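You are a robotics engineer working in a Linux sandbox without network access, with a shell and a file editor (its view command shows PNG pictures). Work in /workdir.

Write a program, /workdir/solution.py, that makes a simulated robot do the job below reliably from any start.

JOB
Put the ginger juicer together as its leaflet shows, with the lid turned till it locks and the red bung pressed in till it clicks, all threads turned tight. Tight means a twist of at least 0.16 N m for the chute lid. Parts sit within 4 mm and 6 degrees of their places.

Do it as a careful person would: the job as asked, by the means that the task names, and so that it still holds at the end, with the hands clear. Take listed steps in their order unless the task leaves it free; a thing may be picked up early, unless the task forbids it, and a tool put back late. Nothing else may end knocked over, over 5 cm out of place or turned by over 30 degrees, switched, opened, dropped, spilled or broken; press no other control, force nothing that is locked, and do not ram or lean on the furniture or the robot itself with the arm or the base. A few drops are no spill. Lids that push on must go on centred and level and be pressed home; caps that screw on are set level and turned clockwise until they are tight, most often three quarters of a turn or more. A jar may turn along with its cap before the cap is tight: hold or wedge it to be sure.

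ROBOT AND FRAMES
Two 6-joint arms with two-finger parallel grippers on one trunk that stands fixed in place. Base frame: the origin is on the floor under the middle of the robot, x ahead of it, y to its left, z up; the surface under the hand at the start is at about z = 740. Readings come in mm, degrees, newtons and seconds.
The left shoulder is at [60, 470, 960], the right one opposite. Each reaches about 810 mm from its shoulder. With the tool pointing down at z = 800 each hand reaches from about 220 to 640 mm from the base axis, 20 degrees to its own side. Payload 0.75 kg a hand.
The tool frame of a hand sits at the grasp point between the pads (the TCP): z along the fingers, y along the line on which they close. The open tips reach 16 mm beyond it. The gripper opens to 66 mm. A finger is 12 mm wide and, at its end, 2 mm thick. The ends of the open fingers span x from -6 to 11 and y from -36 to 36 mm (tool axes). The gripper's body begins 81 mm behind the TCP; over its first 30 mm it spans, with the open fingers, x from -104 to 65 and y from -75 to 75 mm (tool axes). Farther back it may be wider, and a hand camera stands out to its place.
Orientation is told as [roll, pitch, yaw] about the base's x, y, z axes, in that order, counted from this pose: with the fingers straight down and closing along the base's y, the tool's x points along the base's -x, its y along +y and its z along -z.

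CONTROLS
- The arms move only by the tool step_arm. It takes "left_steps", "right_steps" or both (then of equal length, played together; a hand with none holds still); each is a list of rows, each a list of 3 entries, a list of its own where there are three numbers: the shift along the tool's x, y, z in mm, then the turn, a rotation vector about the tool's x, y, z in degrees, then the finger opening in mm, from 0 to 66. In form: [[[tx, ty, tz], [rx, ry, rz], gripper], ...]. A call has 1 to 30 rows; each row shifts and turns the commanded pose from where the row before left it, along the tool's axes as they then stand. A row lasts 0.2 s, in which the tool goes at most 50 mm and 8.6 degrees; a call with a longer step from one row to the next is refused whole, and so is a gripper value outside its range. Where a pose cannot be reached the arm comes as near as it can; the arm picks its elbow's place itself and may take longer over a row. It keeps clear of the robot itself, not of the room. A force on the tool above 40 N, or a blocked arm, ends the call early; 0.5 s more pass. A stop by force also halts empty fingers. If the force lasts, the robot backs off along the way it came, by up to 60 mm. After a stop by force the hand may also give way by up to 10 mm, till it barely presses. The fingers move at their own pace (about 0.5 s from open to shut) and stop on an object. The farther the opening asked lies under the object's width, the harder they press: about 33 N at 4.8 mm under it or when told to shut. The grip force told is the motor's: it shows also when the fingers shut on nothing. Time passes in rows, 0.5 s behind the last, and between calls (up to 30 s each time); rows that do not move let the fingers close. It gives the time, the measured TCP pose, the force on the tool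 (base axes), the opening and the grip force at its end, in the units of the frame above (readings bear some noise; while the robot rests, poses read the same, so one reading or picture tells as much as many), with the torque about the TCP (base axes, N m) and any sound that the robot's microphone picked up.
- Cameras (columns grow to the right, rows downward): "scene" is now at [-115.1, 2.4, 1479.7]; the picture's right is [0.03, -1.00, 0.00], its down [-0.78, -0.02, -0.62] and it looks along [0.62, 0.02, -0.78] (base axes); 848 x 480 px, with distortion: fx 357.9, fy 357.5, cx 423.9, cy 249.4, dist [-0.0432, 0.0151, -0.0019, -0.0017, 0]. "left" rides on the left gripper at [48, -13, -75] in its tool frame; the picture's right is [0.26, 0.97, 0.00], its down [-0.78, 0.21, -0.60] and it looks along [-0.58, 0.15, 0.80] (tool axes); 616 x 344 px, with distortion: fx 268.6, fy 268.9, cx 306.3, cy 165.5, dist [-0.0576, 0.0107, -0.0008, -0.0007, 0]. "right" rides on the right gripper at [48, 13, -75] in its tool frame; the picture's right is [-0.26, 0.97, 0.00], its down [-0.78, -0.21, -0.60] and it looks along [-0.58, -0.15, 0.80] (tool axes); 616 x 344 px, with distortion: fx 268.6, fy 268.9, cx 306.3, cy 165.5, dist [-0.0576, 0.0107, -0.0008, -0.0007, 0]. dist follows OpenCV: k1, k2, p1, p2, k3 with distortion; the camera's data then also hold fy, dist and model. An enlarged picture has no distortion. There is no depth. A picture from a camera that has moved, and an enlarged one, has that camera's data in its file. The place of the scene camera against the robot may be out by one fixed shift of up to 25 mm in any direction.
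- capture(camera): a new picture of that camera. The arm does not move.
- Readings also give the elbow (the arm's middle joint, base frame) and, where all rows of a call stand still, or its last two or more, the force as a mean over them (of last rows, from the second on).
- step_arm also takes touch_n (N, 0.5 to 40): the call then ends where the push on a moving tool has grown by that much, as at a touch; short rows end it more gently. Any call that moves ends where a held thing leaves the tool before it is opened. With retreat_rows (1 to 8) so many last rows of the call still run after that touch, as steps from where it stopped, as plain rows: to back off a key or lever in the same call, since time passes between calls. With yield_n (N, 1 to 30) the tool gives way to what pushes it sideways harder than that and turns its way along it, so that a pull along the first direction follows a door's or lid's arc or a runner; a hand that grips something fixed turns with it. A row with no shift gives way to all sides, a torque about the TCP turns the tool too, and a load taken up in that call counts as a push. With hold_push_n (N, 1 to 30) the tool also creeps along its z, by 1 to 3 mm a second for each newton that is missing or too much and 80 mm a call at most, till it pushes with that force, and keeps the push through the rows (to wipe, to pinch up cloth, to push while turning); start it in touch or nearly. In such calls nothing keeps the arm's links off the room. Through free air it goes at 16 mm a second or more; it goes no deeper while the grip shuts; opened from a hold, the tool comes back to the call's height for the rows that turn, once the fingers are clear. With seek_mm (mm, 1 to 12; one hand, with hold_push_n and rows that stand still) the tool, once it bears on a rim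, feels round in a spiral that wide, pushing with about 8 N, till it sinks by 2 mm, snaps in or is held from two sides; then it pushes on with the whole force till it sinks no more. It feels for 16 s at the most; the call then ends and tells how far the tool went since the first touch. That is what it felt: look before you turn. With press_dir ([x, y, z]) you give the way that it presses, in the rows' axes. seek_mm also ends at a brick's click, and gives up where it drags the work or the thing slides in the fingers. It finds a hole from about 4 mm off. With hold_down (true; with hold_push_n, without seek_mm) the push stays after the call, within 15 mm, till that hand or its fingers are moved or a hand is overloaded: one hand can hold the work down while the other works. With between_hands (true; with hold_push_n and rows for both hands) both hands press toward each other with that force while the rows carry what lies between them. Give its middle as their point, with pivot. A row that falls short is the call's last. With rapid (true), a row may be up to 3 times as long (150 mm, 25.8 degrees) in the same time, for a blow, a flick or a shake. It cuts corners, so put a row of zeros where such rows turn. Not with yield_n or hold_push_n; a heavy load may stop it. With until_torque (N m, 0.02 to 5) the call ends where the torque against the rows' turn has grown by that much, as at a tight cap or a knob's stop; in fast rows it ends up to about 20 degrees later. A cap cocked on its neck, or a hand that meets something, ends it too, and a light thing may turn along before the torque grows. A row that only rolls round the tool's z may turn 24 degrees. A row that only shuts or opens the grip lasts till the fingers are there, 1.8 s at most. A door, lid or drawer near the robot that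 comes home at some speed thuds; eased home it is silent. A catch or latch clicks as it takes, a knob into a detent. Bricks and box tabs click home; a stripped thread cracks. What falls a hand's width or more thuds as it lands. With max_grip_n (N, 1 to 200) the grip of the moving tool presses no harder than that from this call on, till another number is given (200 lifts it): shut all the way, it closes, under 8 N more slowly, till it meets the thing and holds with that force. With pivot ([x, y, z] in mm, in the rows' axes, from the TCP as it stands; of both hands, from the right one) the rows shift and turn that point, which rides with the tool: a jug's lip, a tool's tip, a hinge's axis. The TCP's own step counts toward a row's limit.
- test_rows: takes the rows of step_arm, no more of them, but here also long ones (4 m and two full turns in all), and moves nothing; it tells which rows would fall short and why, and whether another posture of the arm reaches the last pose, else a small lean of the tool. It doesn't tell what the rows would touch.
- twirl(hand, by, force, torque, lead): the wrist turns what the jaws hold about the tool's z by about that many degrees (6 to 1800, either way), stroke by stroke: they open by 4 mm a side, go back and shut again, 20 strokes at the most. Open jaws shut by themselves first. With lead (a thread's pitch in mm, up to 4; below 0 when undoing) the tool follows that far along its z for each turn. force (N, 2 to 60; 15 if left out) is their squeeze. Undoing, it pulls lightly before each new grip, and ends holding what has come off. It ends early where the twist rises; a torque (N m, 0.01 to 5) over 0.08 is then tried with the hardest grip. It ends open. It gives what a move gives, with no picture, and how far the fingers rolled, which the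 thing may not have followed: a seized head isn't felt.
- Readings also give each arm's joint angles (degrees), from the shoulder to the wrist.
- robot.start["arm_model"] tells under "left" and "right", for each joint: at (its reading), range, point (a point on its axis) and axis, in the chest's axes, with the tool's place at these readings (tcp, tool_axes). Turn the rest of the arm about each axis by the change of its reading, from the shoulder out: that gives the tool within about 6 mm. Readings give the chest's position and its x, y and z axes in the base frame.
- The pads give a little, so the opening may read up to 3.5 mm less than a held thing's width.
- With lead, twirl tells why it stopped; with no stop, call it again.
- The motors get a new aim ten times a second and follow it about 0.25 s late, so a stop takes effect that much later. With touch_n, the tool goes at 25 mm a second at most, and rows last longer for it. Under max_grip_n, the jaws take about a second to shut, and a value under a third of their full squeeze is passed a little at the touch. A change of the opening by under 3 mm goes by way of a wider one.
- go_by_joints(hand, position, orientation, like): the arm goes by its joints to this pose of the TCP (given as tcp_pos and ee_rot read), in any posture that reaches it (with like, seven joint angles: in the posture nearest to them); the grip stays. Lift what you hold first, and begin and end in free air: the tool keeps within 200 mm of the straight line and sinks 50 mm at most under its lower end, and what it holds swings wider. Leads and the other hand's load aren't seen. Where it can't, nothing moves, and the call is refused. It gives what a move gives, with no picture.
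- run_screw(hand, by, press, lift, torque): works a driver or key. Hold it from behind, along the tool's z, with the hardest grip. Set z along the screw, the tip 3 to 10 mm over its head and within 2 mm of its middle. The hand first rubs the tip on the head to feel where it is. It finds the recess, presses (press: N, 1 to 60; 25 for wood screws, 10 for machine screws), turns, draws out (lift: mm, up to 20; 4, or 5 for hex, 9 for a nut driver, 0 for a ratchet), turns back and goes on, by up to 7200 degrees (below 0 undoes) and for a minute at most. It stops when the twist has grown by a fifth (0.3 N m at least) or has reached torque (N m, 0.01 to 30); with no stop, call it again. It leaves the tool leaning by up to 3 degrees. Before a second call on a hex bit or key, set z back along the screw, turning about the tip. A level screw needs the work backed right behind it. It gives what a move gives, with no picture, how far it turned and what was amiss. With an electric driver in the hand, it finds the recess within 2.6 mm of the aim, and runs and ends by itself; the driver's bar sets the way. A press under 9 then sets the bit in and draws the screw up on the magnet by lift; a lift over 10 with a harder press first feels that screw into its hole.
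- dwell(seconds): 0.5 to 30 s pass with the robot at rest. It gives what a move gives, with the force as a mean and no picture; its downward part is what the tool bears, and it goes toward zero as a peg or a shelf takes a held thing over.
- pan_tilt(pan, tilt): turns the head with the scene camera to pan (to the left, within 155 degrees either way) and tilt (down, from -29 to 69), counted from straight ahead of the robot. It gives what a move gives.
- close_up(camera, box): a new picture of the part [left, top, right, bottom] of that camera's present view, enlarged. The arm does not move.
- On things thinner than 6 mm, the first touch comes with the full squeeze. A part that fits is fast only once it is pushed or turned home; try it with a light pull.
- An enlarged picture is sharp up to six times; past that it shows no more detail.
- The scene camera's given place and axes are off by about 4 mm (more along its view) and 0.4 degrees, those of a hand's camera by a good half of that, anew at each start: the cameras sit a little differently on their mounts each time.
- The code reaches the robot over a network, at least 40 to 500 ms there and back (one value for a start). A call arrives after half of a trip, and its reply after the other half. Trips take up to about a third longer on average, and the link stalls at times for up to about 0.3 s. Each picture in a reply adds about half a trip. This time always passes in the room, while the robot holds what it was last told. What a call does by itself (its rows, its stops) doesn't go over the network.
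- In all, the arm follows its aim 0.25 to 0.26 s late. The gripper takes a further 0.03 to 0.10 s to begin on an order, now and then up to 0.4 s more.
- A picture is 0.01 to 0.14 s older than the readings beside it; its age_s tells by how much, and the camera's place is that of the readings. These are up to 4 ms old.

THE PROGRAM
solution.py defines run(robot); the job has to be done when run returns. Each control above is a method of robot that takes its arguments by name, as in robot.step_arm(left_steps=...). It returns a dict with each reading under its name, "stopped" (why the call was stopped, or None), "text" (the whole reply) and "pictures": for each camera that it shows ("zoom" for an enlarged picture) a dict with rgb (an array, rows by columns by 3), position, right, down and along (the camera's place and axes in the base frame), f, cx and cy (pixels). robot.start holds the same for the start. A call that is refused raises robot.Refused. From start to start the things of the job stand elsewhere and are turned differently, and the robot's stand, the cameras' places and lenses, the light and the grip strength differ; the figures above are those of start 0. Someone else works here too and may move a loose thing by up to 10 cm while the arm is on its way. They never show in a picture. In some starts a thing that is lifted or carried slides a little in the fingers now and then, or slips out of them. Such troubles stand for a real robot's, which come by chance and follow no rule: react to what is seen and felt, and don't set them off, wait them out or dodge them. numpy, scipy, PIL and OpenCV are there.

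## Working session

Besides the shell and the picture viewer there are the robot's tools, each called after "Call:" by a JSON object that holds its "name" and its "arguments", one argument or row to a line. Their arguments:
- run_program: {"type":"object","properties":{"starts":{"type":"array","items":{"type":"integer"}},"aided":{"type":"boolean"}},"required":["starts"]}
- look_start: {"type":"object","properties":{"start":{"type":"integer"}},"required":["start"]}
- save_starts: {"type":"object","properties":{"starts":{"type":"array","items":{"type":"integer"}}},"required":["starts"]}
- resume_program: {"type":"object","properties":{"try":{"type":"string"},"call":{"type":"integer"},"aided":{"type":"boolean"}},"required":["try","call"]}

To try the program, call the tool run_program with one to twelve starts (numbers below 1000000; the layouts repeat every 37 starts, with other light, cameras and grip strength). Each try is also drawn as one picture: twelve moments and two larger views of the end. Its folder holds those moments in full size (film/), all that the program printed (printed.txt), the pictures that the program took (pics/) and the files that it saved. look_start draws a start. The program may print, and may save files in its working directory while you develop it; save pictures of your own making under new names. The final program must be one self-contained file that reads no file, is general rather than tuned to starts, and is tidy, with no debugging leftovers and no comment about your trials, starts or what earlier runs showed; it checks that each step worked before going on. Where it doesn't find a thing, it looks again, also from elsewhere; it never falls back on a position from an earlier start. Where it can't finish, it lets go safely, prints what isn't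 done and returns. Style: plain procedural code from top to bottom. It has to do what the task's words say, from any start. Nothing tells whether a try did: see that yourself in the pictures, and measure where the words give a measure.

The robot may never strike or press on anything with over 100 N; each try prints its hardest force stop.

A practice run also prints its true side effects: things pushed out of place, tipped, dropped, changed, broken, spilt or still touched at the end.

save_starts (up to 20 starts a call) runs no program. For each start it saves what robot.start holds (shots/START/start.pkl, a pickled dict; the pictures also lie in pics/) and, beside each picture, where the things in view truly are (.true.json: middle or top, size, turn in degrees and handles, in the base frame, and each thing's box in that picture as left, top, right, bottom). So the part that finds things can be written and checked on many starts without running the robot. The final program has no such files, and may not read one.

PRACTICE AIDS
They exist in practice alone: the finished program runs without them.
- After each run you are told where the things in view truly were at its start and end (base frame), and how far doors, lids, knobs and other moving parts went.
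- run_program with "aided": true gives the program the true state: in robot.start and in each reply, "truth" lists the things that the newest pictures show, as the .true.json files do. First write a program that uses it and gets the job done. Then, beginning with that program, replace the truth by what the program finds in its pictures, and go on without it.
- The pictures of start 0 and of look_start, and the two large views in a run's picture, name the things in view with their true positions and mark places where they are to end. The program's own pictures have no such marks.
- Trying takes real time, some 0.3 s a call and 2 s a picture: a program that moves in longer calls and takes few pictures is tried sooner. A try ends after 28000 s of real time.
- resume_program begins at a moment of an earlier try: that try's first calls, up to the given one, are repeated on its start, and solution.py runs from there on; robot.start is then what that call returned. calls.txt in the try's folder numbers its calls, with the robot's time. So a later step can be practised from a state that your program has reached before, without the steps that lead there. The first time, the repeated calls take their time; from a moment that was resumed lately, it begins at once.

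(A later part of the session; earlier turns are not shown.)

Call:
{"name": "run_program", "arguments": {
  "starts": [0,2],
  "aided": true
}}

```text
start 0: the program crashed; ended at 219 s after 115 calls; force stops 0; side effects: none; picture: runs/013_start0/film.png
truly, at the start (base frame, mm): juicer base middle [476.0, 58.0, 816.0], turned -177.0 degrees; juice cup middle [626.0, -222.0, 788.0], turned 3.0 degrees; froth sieve middle [320.0, -245.0, 764.0], turned 24.0 degrees; pulp cup middle [453.0, -217.0, 788.0], turned 36.0 degrees; juicing bowl middle [563.0, 306.0, 783.0], turned -169.0 degrees; wiper cage middle [353.0, 392.0, 772.0], turned 102.0 degrees; strainer screen middle [565.0, -71.0, 779.0], turned 175.0 degrees; juicer auger middle [359.0, 233.0, 780.0], turned 164.0 degrees; feed hopper middle [334.0, -126.0, 768.0], turned 143.0 degrees; ginger pusher middle [426.0, -60.0, 791.0], turned -14.0 degrees; spout bung middle [357.0, -342.0, 769.0], turned -91.0 degrees; chute lid middle [450.0, -417.0, 775.0], turned 62.0 degrees; bung holder middle [357.0, -342.0, 759.0], turned -91.0 degrees; juicer prep board middle [479.0, -20.0, 746.0], turned -91.0 degrees
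truly, at the end (base frame, mm): juicer base middle [476.0, 58.0, 816.0], turned -177.0 degrees; juice cup middle [576.0, 64.0, 798.0], turned 124.0 degrees; froth sieve middle [341.0, -43.0, 764.0], turned -177.0 degrees; pulp cup middle [378.0, 56.0, 798.0], turned 78.0 degrees; juicing bowl middle [563.0, 306.0, 783.0], turned -169.0 degrees; wiper cage middle [353.0, 392.0, 772.0], turned 102.0 degrees; strainer screen middle [565.0, -71.0, 779.0], turned 175.0 degrees; juicer auger middle [359.0, 233.0, 780.0], turned 164.0 degrees; feed hopper middle [334.0, -126.0, 768.0], turned 143.0 degrees; ginger pusher middle [426.0, -60.0, 791.0], turned -14.0 degrees; chute lid middle [450.0, -417.0, 775.0], turned 62.0 degrees; juicer prep board middle [479.0, -20.0, 746.0], turned -91.0 degrees; bung holder middle [357.0, -342.0, 759.0], turned -91.0 degrees
.......................................................................................................................................................................................................................................................................................................................................................................................................................................................................................................................................................................................................................................................................................................................................................................................................................................................................................................................................................................................
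Traceback (most recent call last):
  File "solution.py", line 8, in run
    mount_all(job,['pulp cup','juice cup','sieve','bowl','bung'])
    ~~~~~~~~~^^^^^^^^^^^^^^^^^^^^^^^^^^^^^^^^^^^^^^^^^^^^^^^^^^^^
  File "<string>", line 48, in mount_all
  File "/workdir/src/80_handling.py", line 75, in put
    glide(job, arm, raised(true_pose(arm), max(SHAPES[name]['skin'][:, 2].max() - move['grip'][1] - fall, 0) + 24), 7)
    ~~~~~^^^^^^^^^^^^^^^^^^^^^^^^^^^^^^^^^^^^^^^^^^^^^^^^^^^^^^^^^^^^^^^^^^^^^^^^^^^^^^^^^^^^^^^^^^^^^^^^^^^^^^^^^^^^^
  File "/workdir/src/50_motion.py", line 134, in glide
    return drive(job, arm, path, **options)
  File "/workdir/src/50_motion.py", line 114, in drive
    reply = send(job, arm, aims, **options)
  File "/workdir/src/50_motion.py", line 90, in send
    reply = job['robot'].step_arm(**{hand + '_steps': rows[first:first + 30]}, **options)
  File "/workdir/dev/devlib.py", line 22, in f
    t=time.time(); r=getattr(s.r,n)(**k); d=s.strip(r); d['wall']=time.time()-t; s.log.append((n,k,d)); return r
                     ~~~~~~~~~~~~~~^^^^^
Refused: row 1 steps farther than a row can; nothing moved

start 2: the program ran to its end; ended at 210 s after 148 calls; force stops 0; side effects: jc bung is still touched; picture: runs/013_start2/film.png
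truly, at the start (base frame, mm): juicer base middle [552.0, -24.0, 816.0], turned -54.0 degrees; juice cup middle [580.0, -243.0, 788.0], turned -91.0 degrees; froth sieve middle [459.0, -425.0, 752.0], turned -145.0 degrees; pulp cup middle [360.0, -202.0, 788.0], turned 94.0 degrees; juicing bowl middle [603.0, 246.0, 783.0], turned 6.0 degrees; wiper cage middle [421.0, 349.0, 777.0], turned -36.0 degrees; strainer screen middle [404.0, 195.0, 779.0], turned 46.0 degrees; juicer auger middle [289.0, 371.0, 773.0], turned -167.0 degrees; feed hopper middle [328.0, -30.0, 768.0], turned 110.0 degrees; ginger pusher middle [308.0, -274.0, 791.0], turned 76.0 degrees; spout bung middle [353.0, -341.0, 769.0], turned -91.0 degrees; chute lid middle [574.0, -360.0, 778.0], turned 84.0 degrees; juicer prep board middle [472.0, -17.0, 746.0], turned -91.0 degrees; bung holder middle [353.0, -341.0, 759.0], turned -91.0 degrees
truly, at the end (base frame, mm): juicer base middle [552.0, -24.0, 816.0], turned -54.0 degrees; juice cup middle [493.0, 56.0, 798.0], turned -55.0 degrees; froth sieve middle [494.0, 56.0, 832.0], turned -39.0 degrees; pulp cup middle [608.0, -106.0, 798.0], turned -8.0 degrees; juicing bowl middle [553.0, -15.0, 890.0], turned -57.0 degrees; wiper cage middle [421.0, 349.0, 777.0], turned -36.0 degrees; strainer screen middle [404.0, 195.0, 779.0], turned 46.0 degrees; juicer auger middle [289.0, 371.0, 773.0], turned -167.0 degrees; feed hopper middle [328.0, -30.0, 768.0], turned 110.0 degrees; ginger pusher middle [308.0, -274.0, 791.0], turned 76.0 degrees; spout bung middle [503.0, 42.0, 889.0], turned 81.0 degrees; chute lid middle [574.0, -360.0, 778.0], turned 84.0 degrees; juicer prep board middle [472.0, -17.0, 746.0], turned -91.0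 degrees; juicer leaflet middle [829.0, 27.0, 873.0], turned -93.0 degrees; bung holder middle [352.0, -341.0, 759.0], turned -91.0 degrees
bung=0.86/70 board=0.44/18 holde=0.95/22 all=0.88/138 shift [ 1.1  0.7  0.4  0.1 -0.3  0.6]  bung: est-true [ 0.2 -0.1 -0.4] tilt 1.1/1 foot 786.0
[142] look r base=0.71/531 juice=0.98/94 sieve=0.98/192 pulp =0.73/33 bowl=0.63/325 cage=0.88/325 strai=1.00/29 hoppe=1.00/24 bung=0.86/70 board=0.64/59 all=0.79/1612 shift [ 0.4  0.   0.2 -0.1 -0.2 -0. ]  bung: est-true [-0.4 -0.5  0.8] tilt 0.7/1 foot 903.0
[143] hover miss [ 0.26  0.75 -4.4 ]
[145] look r base=0.69/458 juice=0.98/94 sieve=0.97/189 pulp =0.82/17 bowl=0.63/233 cage=0.88/291 strai=1.00/29 bung=0.86/70 board=0.62/40 all=0.79/1364 shift [-0.2  0.1 -0.  -0.   0.   0. ]  bung: est-true [ 0.1 -1.   0.4] tilt 2.3/1 foot 887.0
[146] hover miss [ 0.28 -0.38 -1.53]
[148] look r base=0.61/217 juice=0.97/32 sieve=0.98/53 bowl=0.20/180 cage=0.82/319 bung=0.86/70 board=0.80/30 all=0.65/831 shift [-0.1 -0.1 -0.2  0.  -0.   0. ]  bung: est-true [ 0.3 -0.6  0.2] tilt 2.3/4 foot 877.0
[148] seat miss [-2.21  2.43  0.71]
[148] checkpoint
[]
.............................................................................................................................................................................................................................................................................................................................................................................................................................................................................................................................................................................................................................................................................................................................................................................................................................................................................................................................................................................................................................................................................................................................................................................................................................................................................................................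...............................................................................................................................................................................................................................................
```

```bash
cd /workdir; wc -l src/*.py dev/*.py; cat src/10_geometry.py src/20_shapes.py
```

```text
  226 src/10_geometry.py
  109 src/20_shapes.py
  167 src/30_fitting.py
   60 src/40_arm.py
  156 src/50_motion.py
  125 src/55_routes.py
  102 src/60_looking.py
  128 src/70_planning.py
   76 src/80_handling.py
   21 dev/calib1.py
   30 dev/calib2.py
   22 dev/calib3.py
   24 dev/devlib.py
   31 dev/err_model.py
   33 dev/finger_fit.py
   10 dev/hand_data.py
   20 dev/hand_fit.py
   50 dev/harness.py
    3 dev/load.py
    8 dev/looks.py
   19 dev/plan_all.py
   60 dev/pshapes.py
   10 dev/servo1.py
   14 dev/servo2.py
   13 dev/servo3.py
   66 dev/shape_fit.py
   13 dev/show_raw.py
   13 dev/show_vs.py
   34 dev/tools.py
   15 dev/truthjob.py
 1658 total
import cv2
import numpy as np
from scipy.ndimage import maximum_filter
from scipy.spatial import ConvexHull, cKDTree
from scipy.spatial.transform import Rotation

UP = np.array([0.0, 0.0, 1.0])


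# ---------------------------------------------------------------- poses

def unit(v):
    v = np.asarray(v, float)
    return v / np.maximum(np.linalg.norm(v, axis=-1, keepdims=True), 1e-12)


def turn(vector_deg):
    return cv2.Rodrigues(np.radians(np.asarray(vector_deg, float)))[0]


def turn_of(R):
    return Rotation.from_matrix(R).as_rotvec(degrees=True)


def frame(p=(0, 0, 0), R=None):
    T = np.eye(4)
    T[:3, 3] = p
    if R is not None:
        T[:3, :3] = R
    return T


def inverse(T):
    return frame(-T[:3, :3].T @ T[:3, 3], T[:3, :3].T)


def apply(T, points):
    return np.asarray(points, float) @ T[:3, :3].T + T[:3, 3]


def twist(six, pivot):
    """The motion that shifts by six[:3] (mm) and turns by six[3:] (degrees) about the pivot."""
    R = turn(six[3:])
    return frame(pivot + six[:3] - R @ pivot, R)


def angle_between(a, b):
    return float(np.degrees(np.arccos(np.clip(unit(a) @ unit(b), -1, 1))))


def swing(a, b):
    """The shortest rotation that takes direction a to direction b."""
    axis = np.cross(a, b)
    if np.linalg.norm(axis) < 1e-9:
        axis = np.cross(a, [0.8, 0.6, 0.0])
    return turn(unit(axis) * angle_between(a, b))


def heading(degrees):
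    return np.array([np.cos(np.radians(degrees)), np.sin(np.radians(degrees)), 0.0])


def bearing(v):
    return float(np.degrees(np.arctan2(v[1], v[0])))


def wrap(degrees):
    return (degrees + 180.0) % 360.0 - 180.0


# ---------------------------------------------------------------- solids

def lathe(profile, colour, at=(0, 0), drawn=True):
    """A solid of revolution. The profile (radius, height) runs up the outside and down the inside."""
    a = np.array(profile, float)
    b = np.roll(a, -1, axis=0)
    normal = unit(np.c_[b[:, 1] - a[:, 1], a[:, 0] - b[:, 0]])
    before = np.roll(normal, 1, axis=0)
    centre = np.array([at[0], at[1], 0.0])
    edges = [np.zeros((0, 10))]
    for (r, z), n0, n1 in zip(a, before, normal):
        if drawn and r > 0 and n0 @ n1 < 0.9:
            phi = np.linspace(0, 2 * np.pi, int(24 + 1.2 * r), endpoint=False)
            out = np.c_[np.cos(phi), np.sin(phi), 0 * phi]
            n = unit(n0 + n1)
            edges.append(np.c_[centre + r * out + z * UP, np.cross(UP, out), n[0] * out + n[1] * UP, np.ones_like(phi)])
    used = a[:, 0] + b[:, 0] > 0
    return dict(a=a[used], b=b[used], normal=normal[used], centre=centre, colour=colour, drawn=drawn,
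                edges=np.vstack(edges), profile=a)


def block(corners, colour, drawn=True, pitch=4.0):
    """The convex solid around some points."""
    corners = np.array(corners, float)
    hull = ConvexHull(corners)
    edges = [np.zeros((0, 10))]
    for i, (face, others) in enumerate(zip(hull.simplices, hull.neighbors)):
        for k, j in enumerate(others):
            n0, n1 = hull.equations[i, :3], hull.equations[j, :3]
            if drawn and j > i and n0 @ n1 < 0.85:
                p, q = corners[np.delete(face, k)]
                count = int(np.clip(np.linalg.norm(q - p) / pitch, 1, 40))
                s = (np.arange(count)[:, None] + 0.5) / count
                edges.append(np.c_[p + s * (q - p), np.tile(np.r_[unit(q - p), unit(n0 + n1), 1.0], (count, 1))])
    planes = np.unique(hull.equations.round(6), axis=0)
    return dict(planes=planes, corners=corners[hull.vertices], colour=colour, drawn=drawn, edges=np.vstack(edges))


def box(x, y, z, colour, **options):
    return block([(a, b, c) for a in x for b in y for c in z], colour, **options)


def slab(half_x, half_y, radius, z, colour, **options):
    """A plate with rounded corners."""
    outline = [(sx * (half_x - radius + radius * np.cos(a)), sy * (half_y - radius + radius * np.sin(a)))
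               for sx in (-1, 1) for sy in (-1, 1) for a in np.radians(np.arange(0, 91, 22.5))]
    return block([(x, y, h) for x, y in outline for h in z], colour, **options)


def skin_of(solid, pitch=5.0):
    """Points all over a solid's surface, with their normals."""
    out = []
    if 'planes' in solid:
        hull = ConvexHull(solid['corners'])
        for face, plane in zip(hull.simplices, hull.equations):
            p, q, r = solid['corners'][face]
            n = int(np.clip(max(np.linalg.norm(q - p), np.linalg.norm(r - p), np.linalg.norm(r - q)) / pitch, 1, 30))
            out += [np.r_[p + (q - p) * i / n + (r - p) * j / n, plane[:3]] for i in range(n + 1) for j in range(n + 1 - i)]
        out = np.array(out)
        return out[np.unique(np.round(out[:, :3] / (0.7 * pitch)), axis=0, return_index=True)[1]]
    for a, b, n in zip(solid['a'], solid['b'], solid['normal']):
        count = int(np.ceil(np.linalg.norm(b - a) / pitch))
        for r, z in a + (b - a) * (np.arange(count)[:, None] + 0.5) / count:
            phi = np.linspace(0, 2 * np.pi, int(4 + 2 * np.pi * r / pitch), endpoint=False)
            radial = np.c_[np.cos(phi), np.sin(phi), 0 * phi]
            out.append(np.c_[solid['centre'] + r * radial + z * UP, n[0] * radial + n[1] * UP])
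    return np.vstack(out)


def shape(*solids, pitch=5.0, cord=None):
    """A rigid thing made of solids and perhaps a round cord (path, radius), with creases, surface points and bounding ball."""
    skins = [skin_of(s, pitch) for s in solids]
    skin = np.vstack(skins)
    middle = (skin[:, :3].min(0) + skin[:, :3].max(0)) / 2
    return dict(solids=solids, edges=np.vstack([s['edges'] for s in solids]), skin=skin, middle=middle, cord=cord,
                colours=np.concatenate([[s['colour']] * len(k) for s, k in zip(solids, skins)]),
                reach=np.linalg.norm(skin[:, :3] - middle, axis=1).max() + 3)


def hides(form, points, eye):
    """Which points (in the shape's frame) the shape hides from the eye."""
    hidden = np.zeros(len(points), bool)
    ray = eye - points
    s = np.clip(((form['middle'] - points) * ray).sum(1) / (ray * ray).sum(1), 0, 1)
    near = np.flatnonzero(np.linalg.norm(points + s[:, None] * ray - form['middle'], axis=1) < form['reach'])
    for solid in form['solids']:
        if solid['colour'] == 'clear' or not len(near):
            continue
        o, d = points[near], ray[near]
        if 'planes' in solid:
            height = o @ solid['planes'][:, :3].T + solid['planes'][:, 3]
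            rate = d @ solid['planes'][:, :3].T + 1e-9
            t = -height / rate
            hit = np.maximum(np.where(rate < 0, t, 0).max(1), 0) < np.minimum(np.where(rate > 0, t, 1).min(1), 1)
        else:
            o = o - solid['centre']
            z0 = solid['a'][:, 1]
            rise = solid['b'][:, 1] - z0
            rise = np.where(np.abs(rise) < 0.01, 0.01, rise)
            slope = (solid['b'][:, 0] - solid['a'][:, 0]) / rise
            r, dr = solid['a'][:, 0] + slope * (o[:, 2:] - z0), slope * d[:, 2:]
            A = (d[:, :2] ** 2).sum(1)[:, None] - dr * dr + 1e-9
            B = (o[:, :2] * d[:, :2]).sum(1)[:, None] - r * dr
            disc = B * B - A * ((o[:, :2] ** 2).sum(1)[:, None] - r * r)
            root = np.sqrt(np.maximum(disc, 0))
            hit = np.zeros(len(near), bool)
            for t in ((-B - root) / A, (-B + root) / A):
                along = (o[:, 2:] + t * d[:, 2:] - z0) / rise
                hit |= ((disc > 0) & (t > 0) & (t < 1) & (along >= 0) & (along <= 1)).any(1)
        hidden[near[hit]] = True
        near = near[~hit]
    return hidden


def outline_of(form, eye):
    """Creases and contour lines seen from the eye: rows of point, tangent, outward normal, weight."""
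    rows = [form['edges']]
    if form['cord']:
        path, radius = form['cord']
        along = unit(np.gradient(path, axis=0))
        out = unit(np.cross(along, path - eye))
        rows += [np.c_[path + s * radius * out, along, s * out, np.ones(len(path))] for s in (-1, 1)]
    for solid in form['solids']:
        if 'planes' in solid or not solid['drawn']:
            continue
        e = eye - solid['centre']
        away, towards = max(np.hypot(e[0], e[1]), 1e-6), np.arctan2(e[1], e[0])
        for a, b, n in zip(solid['a'], solid['b'], solid['normal']):
            count = int(np.linalg.norm(b - a) / 3.0)
            c = (a[0] - n[1] / n[0] * (e[2] - a[1])) / away if n[0] > 0.1 else 9
            if count and abs(c) < 0.98:
                rz = a + (b - a) * (np.arange(count)[:, None] + 0.5) / count
                for phi in (towards + np.arccos(c), towards - np.arccos(c)):
                    out = np.array([np.cos(phi), np.sin(phi), 0.0])
                    same = np.r_[n[0] * UP - n[1] * out, n[0] * out + n[1] * UP, 1.0]
                    rows.append(np.c_[solid['centre'] + rz[:, :1] * out + rz[:, 1:] * UP, np.tile(same, (count, 1))])
    return np.vstack(rows)


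def gap_to(form, points):
    """Distance of points (in the shape's frame) from the shape; negative inside."""
    gap = np.full(len(points), 1e3)
    for solid in form['solids']:
        if 'planes' in solid:
            own = (points @ solid['planes'][:, :3].T + solid['planes'][:, 3]).max(1)
        else:
            q = points - solid['centre']
            r, z = np.hypot(q[:, 0], q[:, 1])[:, None], q[:, 2:]
            (r0, z0), (dr, dz) = solid['a'].T, (solid['b'] - solid['a']).T
            s = np.clip(((r - r0) * dr + (z - z0) * dz) / (dr * dr + dz * dz), 0, 1)
            own = np.hypot(r - r0 - s * dr, z - z0 - s * dz).min(1)
            crossed = ((z0 > z) != (z0 + dz > z)) & (r < r0 + dr * (z - z0) / np.where(dz == 0, 1, dz))
            own = np.where(crossed.sum(1) % 2, -own, own)
        gap = np.minimum(gap, own)
    return gap



# ---------------------------------------------------------------- the juicer, the board and the hands (mm)

TABLE_Z, BOARD_Z = 740.0, 752.0
BOARD_HALF = np.array([379.7, 167.3])
RING_X = 99.1


def cup_shape(colour):
    return shape(lathe([(0, 0), (27.1, 0), (28.4, 1.3), (28.4, 72), (25.4, 72), (25.4, 3), (0, 3)], colour))


def base_shape():
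    solids = [slab(135.8, 59.8, 33.2, (0, 9.4), 'dark'),
              lathe([(0, 9.4), (58.2, 9.4), (58.2, 81.9), (51.9, 99.5), (0, 99.5)], 'white'),
              lathe([(45.6, 99.8), (51.2, 99.8), (51.2, 109), (47.6, 109), (45.6, 106)], 'steel'),
              lathe([(0, 100), (5.4, 100), (5.4, 121), (2.7, 125), (0, 125)], 'steel'),
              box((-13.2, 13.2), (53.3, 64.9), (60, 94.3), 'dark')]
    for s in (-1, 1):
        solids.append(lathe([(29.6, 9.4), (34.1, 9.4), (34.1, 17), (30.9, 17), (29.6, 14.7)], 'dark', at=(s * RING_X, 0)))
        solids.append(block([(s * x, y, z) for y in (53.3, 64.9)
                             for x, z in ((6, 94.3), (13.9, 94.3), (13.9, 127.8), (9.7, 127.8), (6, 121))], 'dark'))
    return shape(*solids)


def auger_shape():
    s = np.linspace(0, 1, 80)
    radius = 22.2 - 4.0 * s
    thread = np.c_[radius * np.cos(4 * np.pi * s), radius * np.sin(4 * np.pi * s), 7.0 + 29.4 * s]
    return shape(lathe([(0, 0), (22.3, 0), (16, 40), (0, 40)], 'brown'),
                 lathe([(0, 40), (8, 40), (8, 53.9), (6.7, 55.2), (0, 55.2)], 'steel'), cord=(thread, 3.9))


SHAPES = {
    'board': shape(slab(*BOARD_HALF, 8.4, (0, 12), 'wood'), pitch=40),
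    'base': base_shape(),
    'holder': shape(lathe([(7, 0), (15.9, 0), (15.9, 13.9), (7, 13.9)], 'wood'), pitch=3.5),
    'juice cup': cup_shape('green'),
    'pulp cup': cup_shape('dark'),
    'sieve': shape(lathe([(0, 0), (21.5, 0), (23.5, 2), (23.5, 14), (29.1, 14), (29.1, 24.1), (24.9, 24.1), (20.8, 14.2),
                          (18.9, 4.1), (0, 4.1)], 'grey'), pitch=4),
    'bowl': shape(lathe([(8.8, 0), (42.7, 0), (44.6, 1.9), (44.6, 61.4), (40.9, 61.4), (40.9, 5.2), (8.8, 5.2)], 'clear'),
                  box((-91.3, -43), (-11.7, 11.7), (13, 25.3), 'green'),
                  lathe([(6.1, 25.3), (10.4, 25.3), (10.4, 33.8), (6.1, 33.8)], 'green', at=(-77.3, 0)),
                  box((43, 89.2), (-14.6, 14.6), (14, 31.8), 'dark'),
                  box((-4.6, 4.6), (43, 63.6), (12.6, 35.8), 'dark')),
    'bung': shape(lathe([(0, 0), (4, 0), (5.5, 1.5), (5.5, 8), (10.4, 8), (10.4, 20.3), (9.2, 22.2), (0, 22.2)], 'red'), pitch=3),
    'cage': shape(lathe([(35, 40), (39.7, 40), (39.7, 49.9), (36.1, 49.9), (35, 48.3)], 'orange'),
                  lathe([(35, 0), (37, 0), (39.7, 2.8), (39.7, 6.8), (35, 6.8)], 'orange'), pitch=4),
    'strainer': shape(lathe([(30.4, 44.7), (33.7, 44.7), (33.7, 55.6), (31.3, 55.6), (30.4, 54)], 'dark'),
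                      lathe([(30.4, 8.6), (33.7, 8.6), (33.7, 44.7), (30.4, 44.7)], 'mesh', drawn=False),
                      lathe([(29, 0), (31.3, 0), (32.2, 3), (32.2, 8.6), (27, 8.6)], 'dark')),
    'auger': auger_shape(),
    'lid': shape(lathe([(45.5, 0), (49.1, 0), (49.1, 12.7), (48, 14.6), (24.3, 14.6), (24.3, 53.3), (21, 53.3), (19.8, 51.7),
                        (19.8, 10.6), (45.5, 10.6)], 'dark')),
    'hopper': shape(lathe([(15.7, 0), (17.4, 0), (18.8, 1.4), (18.8, 14), (23, 14), (29.5, 19.9), (29.5, 32), (25.85, 32),
                           (25.85, 20.2), (15.7, 18.4)], 'white'), pitch=4),
    'pusher': shape(lathe([(0, 0), (12.5, 0), (14.2, 1.7), (14.2, 43.9), (20.9, 43.9), (20.9, 48.9), (11, 48.9), (12.5, 73),
                           (11.7, 76), (10.1, 78), (0, 78)], 'green'), pitch=4),
}


def part(seat, entry, into, grips, fall=0.0):
    """Where a part sits on the base, how far above that it starts to engage, what takes it, how it can be held
    (radius and height of the pads' middle, thickness there), and how far it may slide home by itself."""
    return dict(seat=np.array(seat, float), entry=entry, into=into, grips=grips, fall=fall)


PARTS = {
    'juice cup': part((-RING_X, 0, 9.4), 8, 'base', [(0, 58, 56.8), (26.9, 67, 3.0)]),
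    'pulp cup': part((RING_X, 0, 9.4), 8, 'base', [(0, 58, 56.8), (26.9, 67, 3.0)]),
    'sieve': part((-RING_X, 0, 67.4), 14, 'juice cup', [(0, 20.5, 58.2)]),
    'bowl': part((0, 0, 100), 25, 'base', [(42.7, 54.5, 3.7)]),
    'bung': part((-77.3, 0, 125.8), 8, 'bowl', [(0, 17, 20.8)]),
    'cage': part((0, 0, 105.2), 56, 'bowl', [(37.4, 45, 4.7)], fall=19),
    'strainer': part((0, 0, 105.2), 56, 'cage', [(32, 50.5, 3.3)], fall=12),
    'auger': part((0, 0, 105.2), 56, 'strainer', [(0, 49, 16.0)], fall=4),
    'lid': part((0, 0, 150.8), 11, 'bowl', [(0, 40, 48.6)]),
    'hopper': part((0, 0, 190), 14, 'lid', [(0, 27, 59.0)]),
    'pusher': part((0, 0, 165.5), 56, 'hopper', [(0, 65, 24.0)], fall=2),
}

WIDEST = 66.0
PAD = np.array([3.9, 0.0, 12.0])


def finger_solids(side, spare):
    """The end and the root of a finger whose tip touches y = 0, thickened by some spare."""
    def level(z, x0, x1, y0, y1):
        return [(x, side * y, z) for x in (x0 - spare, x1 + spare) for y in (y0 - spare, y1 + spare)]
    waist = level(-25, -15.2, 17.2, 3.7, 19.1)
    end = block(level(16 + spare, -1, 8.8, -0.1, 1.8) + waist, 'dark', drawn=not spare, pitch=1.5)
    edges = end['edges']
    end['edges'] = edges[(edges[:, 2] > -24) & ((edges[:, 6] < 0.3) | (side * edges[:, 7] > -0.3))]
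    root = block(waist + level(-46, -26, 27, 5.6, 26.5) + level(-54, -27, 28.5, 6.5, 27) + level(-72, -19, 19, 7, 27),
                 'dark', drawn=False)
    return end, root


FINGER_ENDS = {side: shape(finger_solids(side, 0)[0], pitch=4.5) for side in (-1, 1)}
FINGER_ROOTS = {side: shape(finger_solids(side, 0)[1], pitch=14) for side in (-1, 1)}
FINGER_SCREENS = {side: shape(*finger_solids(side, 1.2), pitch=14) for side in (-1, 1)}
PALM = shape(box((-20, 20), (-76, 76), (-100, -69), 'dark', drawn=False),
             box((19, 65), (-24, 24), (-111, -65), 'dark', drawn=False),
             block([(x, y, z) for y in (-25, 25) for x, z in ((-19, -81), (-104, -88), (-112, -100), (-100, -145), (-19, -135))],
                   'dark', drawn=False),
             box((-40, 30), (-32, 32), (-215, -100), 'dark', drawn=False), pitch=16)
LIMB = shape(lathe([(0, -20), (36, -20), (36, 320), (0, 320)], 'dark', drawn=False), pitch=25)
```

```bash
cd /workdir; cat src/30_fitting.py src/40_arm.py
```

```text
# ---------------------------------------------------------------- fitting models to pictures

def view_of(picture):
    R = np.column_stack([picture['right'], picture['down'], picture['along']]).astype(float)
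    u, _, vt = np.linalg.svd(R)
    return dict(T=frame(picture['position'], u @ vt), image=np.asarray(picture['rgb'], np.float32)[..., :3],
                f=np.array([picture['f'], picture.get('fy', picture['f'])]), c=np.array([picture['cx'], picture['cy']]),
                dist=np.array(picture.get('dist', np.zeros(5)), float), screens=[])


def project(view, points):
    """Pixels and depths of points in the room."""
    p = (np.atleast_2d(points) - view['T'][:3, 3]) @ view['T'][:3, :3]
    x, y = np.clip(p[:, :2] / np.maximum(p[:, 2:], 1.0), -2, 2).T
    k1, k2, p1, p2, k3 = view['dist']
    r2 = x * x + y * y
    grow = 1 + r2 * (k1 + r2 * (k2 + r2 * k3))
    bent = np.c_[x * grow + 2 * p1 * x * y + p2 * (r2 + 2 * x * x), y * grow + p1 * (r2 + 2 * y * y) + 2 * p2 * x * y]
    return bent * view['f'] + view['c'] - PIXEL_CENTRE, p[:, 2]


PIXEL_CENTRE = 0.5


def in_picture(view, pixels, depth, margin=3):
    h, w = view['image'].shape[:2]
    return (depth > 25) & (pixels > margin).all(1) & (pixels[:, 0] < w - 1 - margin) & (pixels[:, 1] < h - 1 - margin)


def unhidden(view, points, bodies):
    free = np.ones(len(points), bool)
    for body in bodies:
        back = inverse(body['T'])
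        free[free] = ~hides(body['shape'], apply(back, points[free]), apply(back, view['T'][:3, 3]))
    return free


def edges_in(view, body, others=()):
    """The visible edge points of a body: places in the room, pixels, and normals in the picture."""
    T = body['T']
    rows = outline_of(body['shape'], apply(inverse(T), view['T'][:3, 3]))
    points = apply(T, rows[:, :3])
    pixels, depth = project(view, points)
    keep = in_picture(view, pixels, depth)
    lifted = apply(T, rows[keep, :3] + 0.25 * rows[keep, 6:9])
    keep[keep] = unhidden(view, lifted, [body] + [b for b in others if b is not body] + view['screens'])
    points, pixels = points[keep], pixels[keep]
    along = unit(project(view, points + 0.1 * rows[keep, 3:6] @ T[:3, :3].T)[0] - pixels)
    return points, pixels, np.c_[-along[:, 1], along[:, 0]]


def edge_profiles(view, pixels, normals, span):
    """How strongly the picture changes across each edge point, from -span to span pixels along its normal."""
    steps = np.arange(-span - 1, span + 2, dtype=np.float32)
    line = pixels[:, None] + steps[None, :, None] * normals[:, None]
    side = np.c_[normals[:, 1], -normals[:, 0]][:, None]
    colour = sum(cv2.remap(view['image'], (line + k * side).astype(np.float32), None, cv2.INTER_LINEAR,
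                           borderMode=cv2.BORDER_REPLICATE) for k in (-2, -1, 0, 1, 2)) / 5
    level = (colour[:, 2:] + colour[:, :-2]).mean(2) / 2
    return np.linalg.norm(colour[:, 2:] - colour[:, :-2], axis=2) / np.sqrt(0.4 + level / 200)


def edge_peaks(profiles, span, count=6):
    """The best few edges on each profile: offsets in pixels and strengths from 0 to 1."""
    left, mid, right = profiles[:, :-2], profiles[:, 1:-1], profiles[:, 2:]
    power = np.maximum(mid - 4.0, 0)
    strength = np.where((mid > left) & (mid >= right), power / (power + 14.0), 0)
    offset = np.arange(-span + 1, span) + 0.5 * (left - right) / np.minimum(left - 2 * mid + right, -1e-6)
    best = np.argsort(-strength, axis=1)[:, :count]
    strength = np.take_along_axis(strength, best, 1)
    return np.where(strength > 0, np.take_along_axis(offset, best, 1), 1e3), strength


def freedom(members, pivot, mm, degrees, axes=None):
    """Bodies and views that may be off together, by about so many mm along and degrees about three axes."""
    axes = np.eye(3) if axes is None else axes
    root = np.zeros((6, 6))
    root[:3, :3], root[3:, 3:] = axes * np.broadcast_to(mm, 3), axes * np.broadcast_to(degrees, 3)
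    return dict(members=list(members), pivot=np.array(pivot, float), root=root)


def gather(views, bodies, others, freedoms, spread, widest):
    """Edge evidence for all bodies in all views, and how each edge point moves with the unknowns."""
    found = []
    for v, view in enumerate(views):
        for b, body in enumerate(bodies):
            signs = [any(m is body for m in f['members']) - any(m is view for m in f['members']) for f in freedoms]
            if freedoms and not any(signs):
                continue
            points, pixels, normals = edges_in(view, body, list(bodies) + list(others))
            if len(points) < 4:
                continue
            pull = np.column_stack([((project(view, points + 0.1 * e)[0] - pixels) * normals).sum(1) * 10 for e in np.eye(3)])
            J = np.hstack([np.zeros((len(points), 0))] + [
                s * np.c_[pull, np.radians(np.cross(points - f['pivot'], pull))] @ f['root'] for s, f in zip(signs, freedoms)])
            span = int(np.clip(2.5 * np.linalg.norm(J @ spread, axis=1).max() + 4, 5, widest))
            offset, strength = edge_peaks(edge_profiles(view, pixels, normals, span), span)
            found.append((J, offset, strength, np.tile([v, b], (len(points), 1))))
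    return [np.concatenate(column) for column in zip(*found)] if found else None


def climb(J, offset, strength, start, steps, widths, trust):
    """Slide many guesses onto the edges at once; gives them, their scores and the information of the first."""
    J32, offset, strength = J.astype(np.float32), offset.astype(np.float32), strength.astype(np.float32)
    for width in widths:
        width = np.float32(width) * np.ones((len(J), 1), np.float32) if np.isscalar(width) else width[:, None].astype(np.float32)
        miss = offset - (steps.astype(np.float32) @ J32.T)[:, :, None]
        weight = strength * np.exp(np.maximum(-0.5 * (miss / width) ** 2, -30))
        total = weight.sum(2)
        share = trust / (total + 0.15) / width[:, 0] ** 2
        information = (J32.T * (share * total)[:, None]) @ J32 + np.eye(J.shape[1])
        force = (share * (weight * miss).sum(2)) @ J - (start + steps)
        steps = steps + np.linalg.solve(information, force[:, :, None])[:, :, 0]
    score = trust * np.log(total / 0.15 + 1).sum(1) - 0.5 * ((start + steps) ** 2).sum(1)
    return steps, score, information


def fit(views, bodies, freedoms, others=(), guesses=24, rounds=3):
    """Move the members of the freedoms till the bodies' edges lie on the pictures' edges.

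    Gives, for each body, the share of its visible edge points that found an edge and their number;
    each freedom is left with its shift and with the uncertainty that remains.
    """
    size = 6 * len(freedoms)
    members = {id(m): (m, m['T'].copy()) for f in freedoms for m in f['members']}
    state, spread = np.zeros(size), np.eye(size)
    random = np.random.default_rng(0)
    for k in range(rounds):
        evidence = gather(views, bodies, others, freedoms, spread, 45)
        if evidence is None:
            break
        J, offset, strength, _ = evidence
        thin = slice(None, None, 1 + len(J) // 450 if k < rounds - 1 else 1)
        J, offset, strength = J[thin], offset[thin], strength[thin]
        sway = np.linalg.norm(J @ spread, axis=1)
        count = guesses if k == 0 else guesses // 3 if k < rounds - 1 else 1
        steps = random.normal(size=(max(count, 1), size)) @ spread.T
        steps[0] = 0
        widths = [np.maximum(sway * s, 1.0) for s in (0.5, 0.5, 0.35, 0.25, 0.18, 0.12, 0.08)] + [1.0, 1.0, 0.8, 0.8]
        steps, score, information = climb(J, offset, strength, state, steps, widths, min(0.6, 120 / len(J)))
        state = state + steps[score.argmax()]
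        remaining = np.linalg.inv(information[score.argmax()])
        spread = np.linalg.cholesky(9 * remaining / (k + 1) + np.eye(size) * 0.04 / (k + 1) ** 3)
        for m, T in members.values():
            m['T'] = T
        for i, f in reversed(list(enumerate(freedoms))):
            own = slice(6 * i, 6 * i + 6)
            f['shift'], f['doubt'] = f['root'] @ state[own], f['root'] @ remaining[own, own] @ f['root'].T
            for m in f['members']:
                m['T'] = twist(f['shift'], f['pivot']) @ m['T']
    for f in freedoms:
        f.setdefault('shift', np.zeros(6))
        f.setdefault('doubt', f['root'] @ f['root'].T)
    return support(views, bodies, others)


def support(views, bodies, others=()):
    """For each body: the share of its visible edge points that lie on an edge of the picture, and their number."""
    evidence = gather(views, bodies, others, [], np.zeros((0, 0)), 5)
    if evidence is None:
        return [(0.0, 0)] * len(bodies)
    _, offset, strength, owner = evidence
    met = ((np.abs(offset) < 1.1) & (strength > 0.15)).any(1)
    return [(float(met[owner[:, 1] == b].sum() / max((owner[:, 1] == b).sum(), 1)), int((owner[:, 1] == b).sum()))
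            for b in range(len(bodies))]


# ---------------------------------------------------------------- the arms

HANDS = ('left', 'right')
TOOL_DOWN = np.diag([-1.0, 1.0, -1.0])
SHOULDER = {'left': np.array([60.0, 470.0, 960.0]), 'right': np.array([60.0, -470.0, 960.0])}
UPPER_ARM, FOREARM, HAND_LENGTH, CRANK = 305.9, 300.0, 199.8, 11.31
JOINT_LOW = np.array([-150.0, -95.0, 24.0, -165.0, 14.0, -169.0])
JOINT_HIGH = np.array([150.0, 67.0, 165.0, 165.0, 122.0, 169.0])


def about_y(degrees):
    c, s = np.cos(np.radians(degrees)), np.sin(np.radians(degrees))
    return np.array([[c, 0, s], [0, 1, 0], [-s, 0, c]])


def about_z(degrees):
    c, s = np.cos(np.radians(degrees)), np.sin(np.radians(degrees))
    return np.array([[c, -s, 0], [s, c, 0], [0, 0, 1]])


def links(hand, q):
    """Frames of the upper arm, the forearm, the wrist and the tool; z runs along each."""
    upper = frame(SHOULDER[hand], about_z(q[0]) @ about_y(q[1] + CRANK))
    fore = frame(upper[:3, 3] + UPPER_ARM * upper[:3, 2], about_z(q[0]) @ about_y(q[1] + q[2]) @ about_z(q[3]))
    wrist = frame(fore[:3, 3] + FOREARM * fore[:3, 2], fore[:3, :3] @ about_y(q[4]))
    return upper, fore, wrist, frame(wrist[:3, 3] + HAND_LENGTH * wrist[:3, 2], wrist[:3, :3] @ about_z(q[5]))


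def tool_at(hand, q):
    return links(hand, q)[3]


def joints_for(hand, T, slack=0.0):
    """Joint angles that put the tool at T, well inside their ranges and away from a straight wrist; or None."""
    x, y, z = T[:3, 3] - HAND_LENGTH * T[:3, 2] - SHOULDER[hand]
    bend = (x * x + y * y + z * z - UPPER_ARM ** 2 - FOREARM ** 2) / (2 * UPPER_ARM * FOREARM)
    if abs(bend) >= 1:
        return None
    bend = np.arccos(bend)
    lean = np.arctan2(np.hypot(x, y), z) - np.arctan2(FOREARM * np.sin(bend), UPPER_ARM + FOREARM * np.cos(bend))
    azimuth = np.degrees(np.arctan2(y, x))
    W = (about_z(azimuth) @ about_y(np.degrees(lean + bend))).T @ T[:3, :3]
    q = np.r_[azimuth, np.degrees(lean) - CRANK, np.degrees(bend) + CRANK,
              np.degrees([np.arctan2(W[1, 2], W[0, 2]), np.arccos(np.clip(W[2, 2], -1, 1)), np.arctan2(W[2, 1], -W[2, 0])])]
    return q if (q > JOINT_LOW - slack).all() and (q < JOINT_HIGH + slack).all() else None


def jacobian(hand, q):
    """How the tool shifts (mm) and turns (degrees) for a degree of each joint."""
    upper, fore, wrist, tool = links(hand, q)
    axes = np.array([UP, upper[:3, 1], upper[:3, 1], fore[:3, 2], wrist[:3, 1], tool[:3, 2]])
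    centres = np.array([upper[:3, 3], upper[:3, 3], fore[:3, 3], wrist[:3, 3], wrist[:3, 3], tool[:3, 3]])
    return np.vstack([np.radians(np.cross(axes, tool[:3, 3] - centres)).T, axes.T])


def read_pose(reply, hand):
    R = Rotation.from_euler('xyz', reply[hand + '_ee_rot'], degrees=True).as_matrix()
    return frame(reply[hand + '_tcp_pos'], R @ TOOL_DOWN)
```

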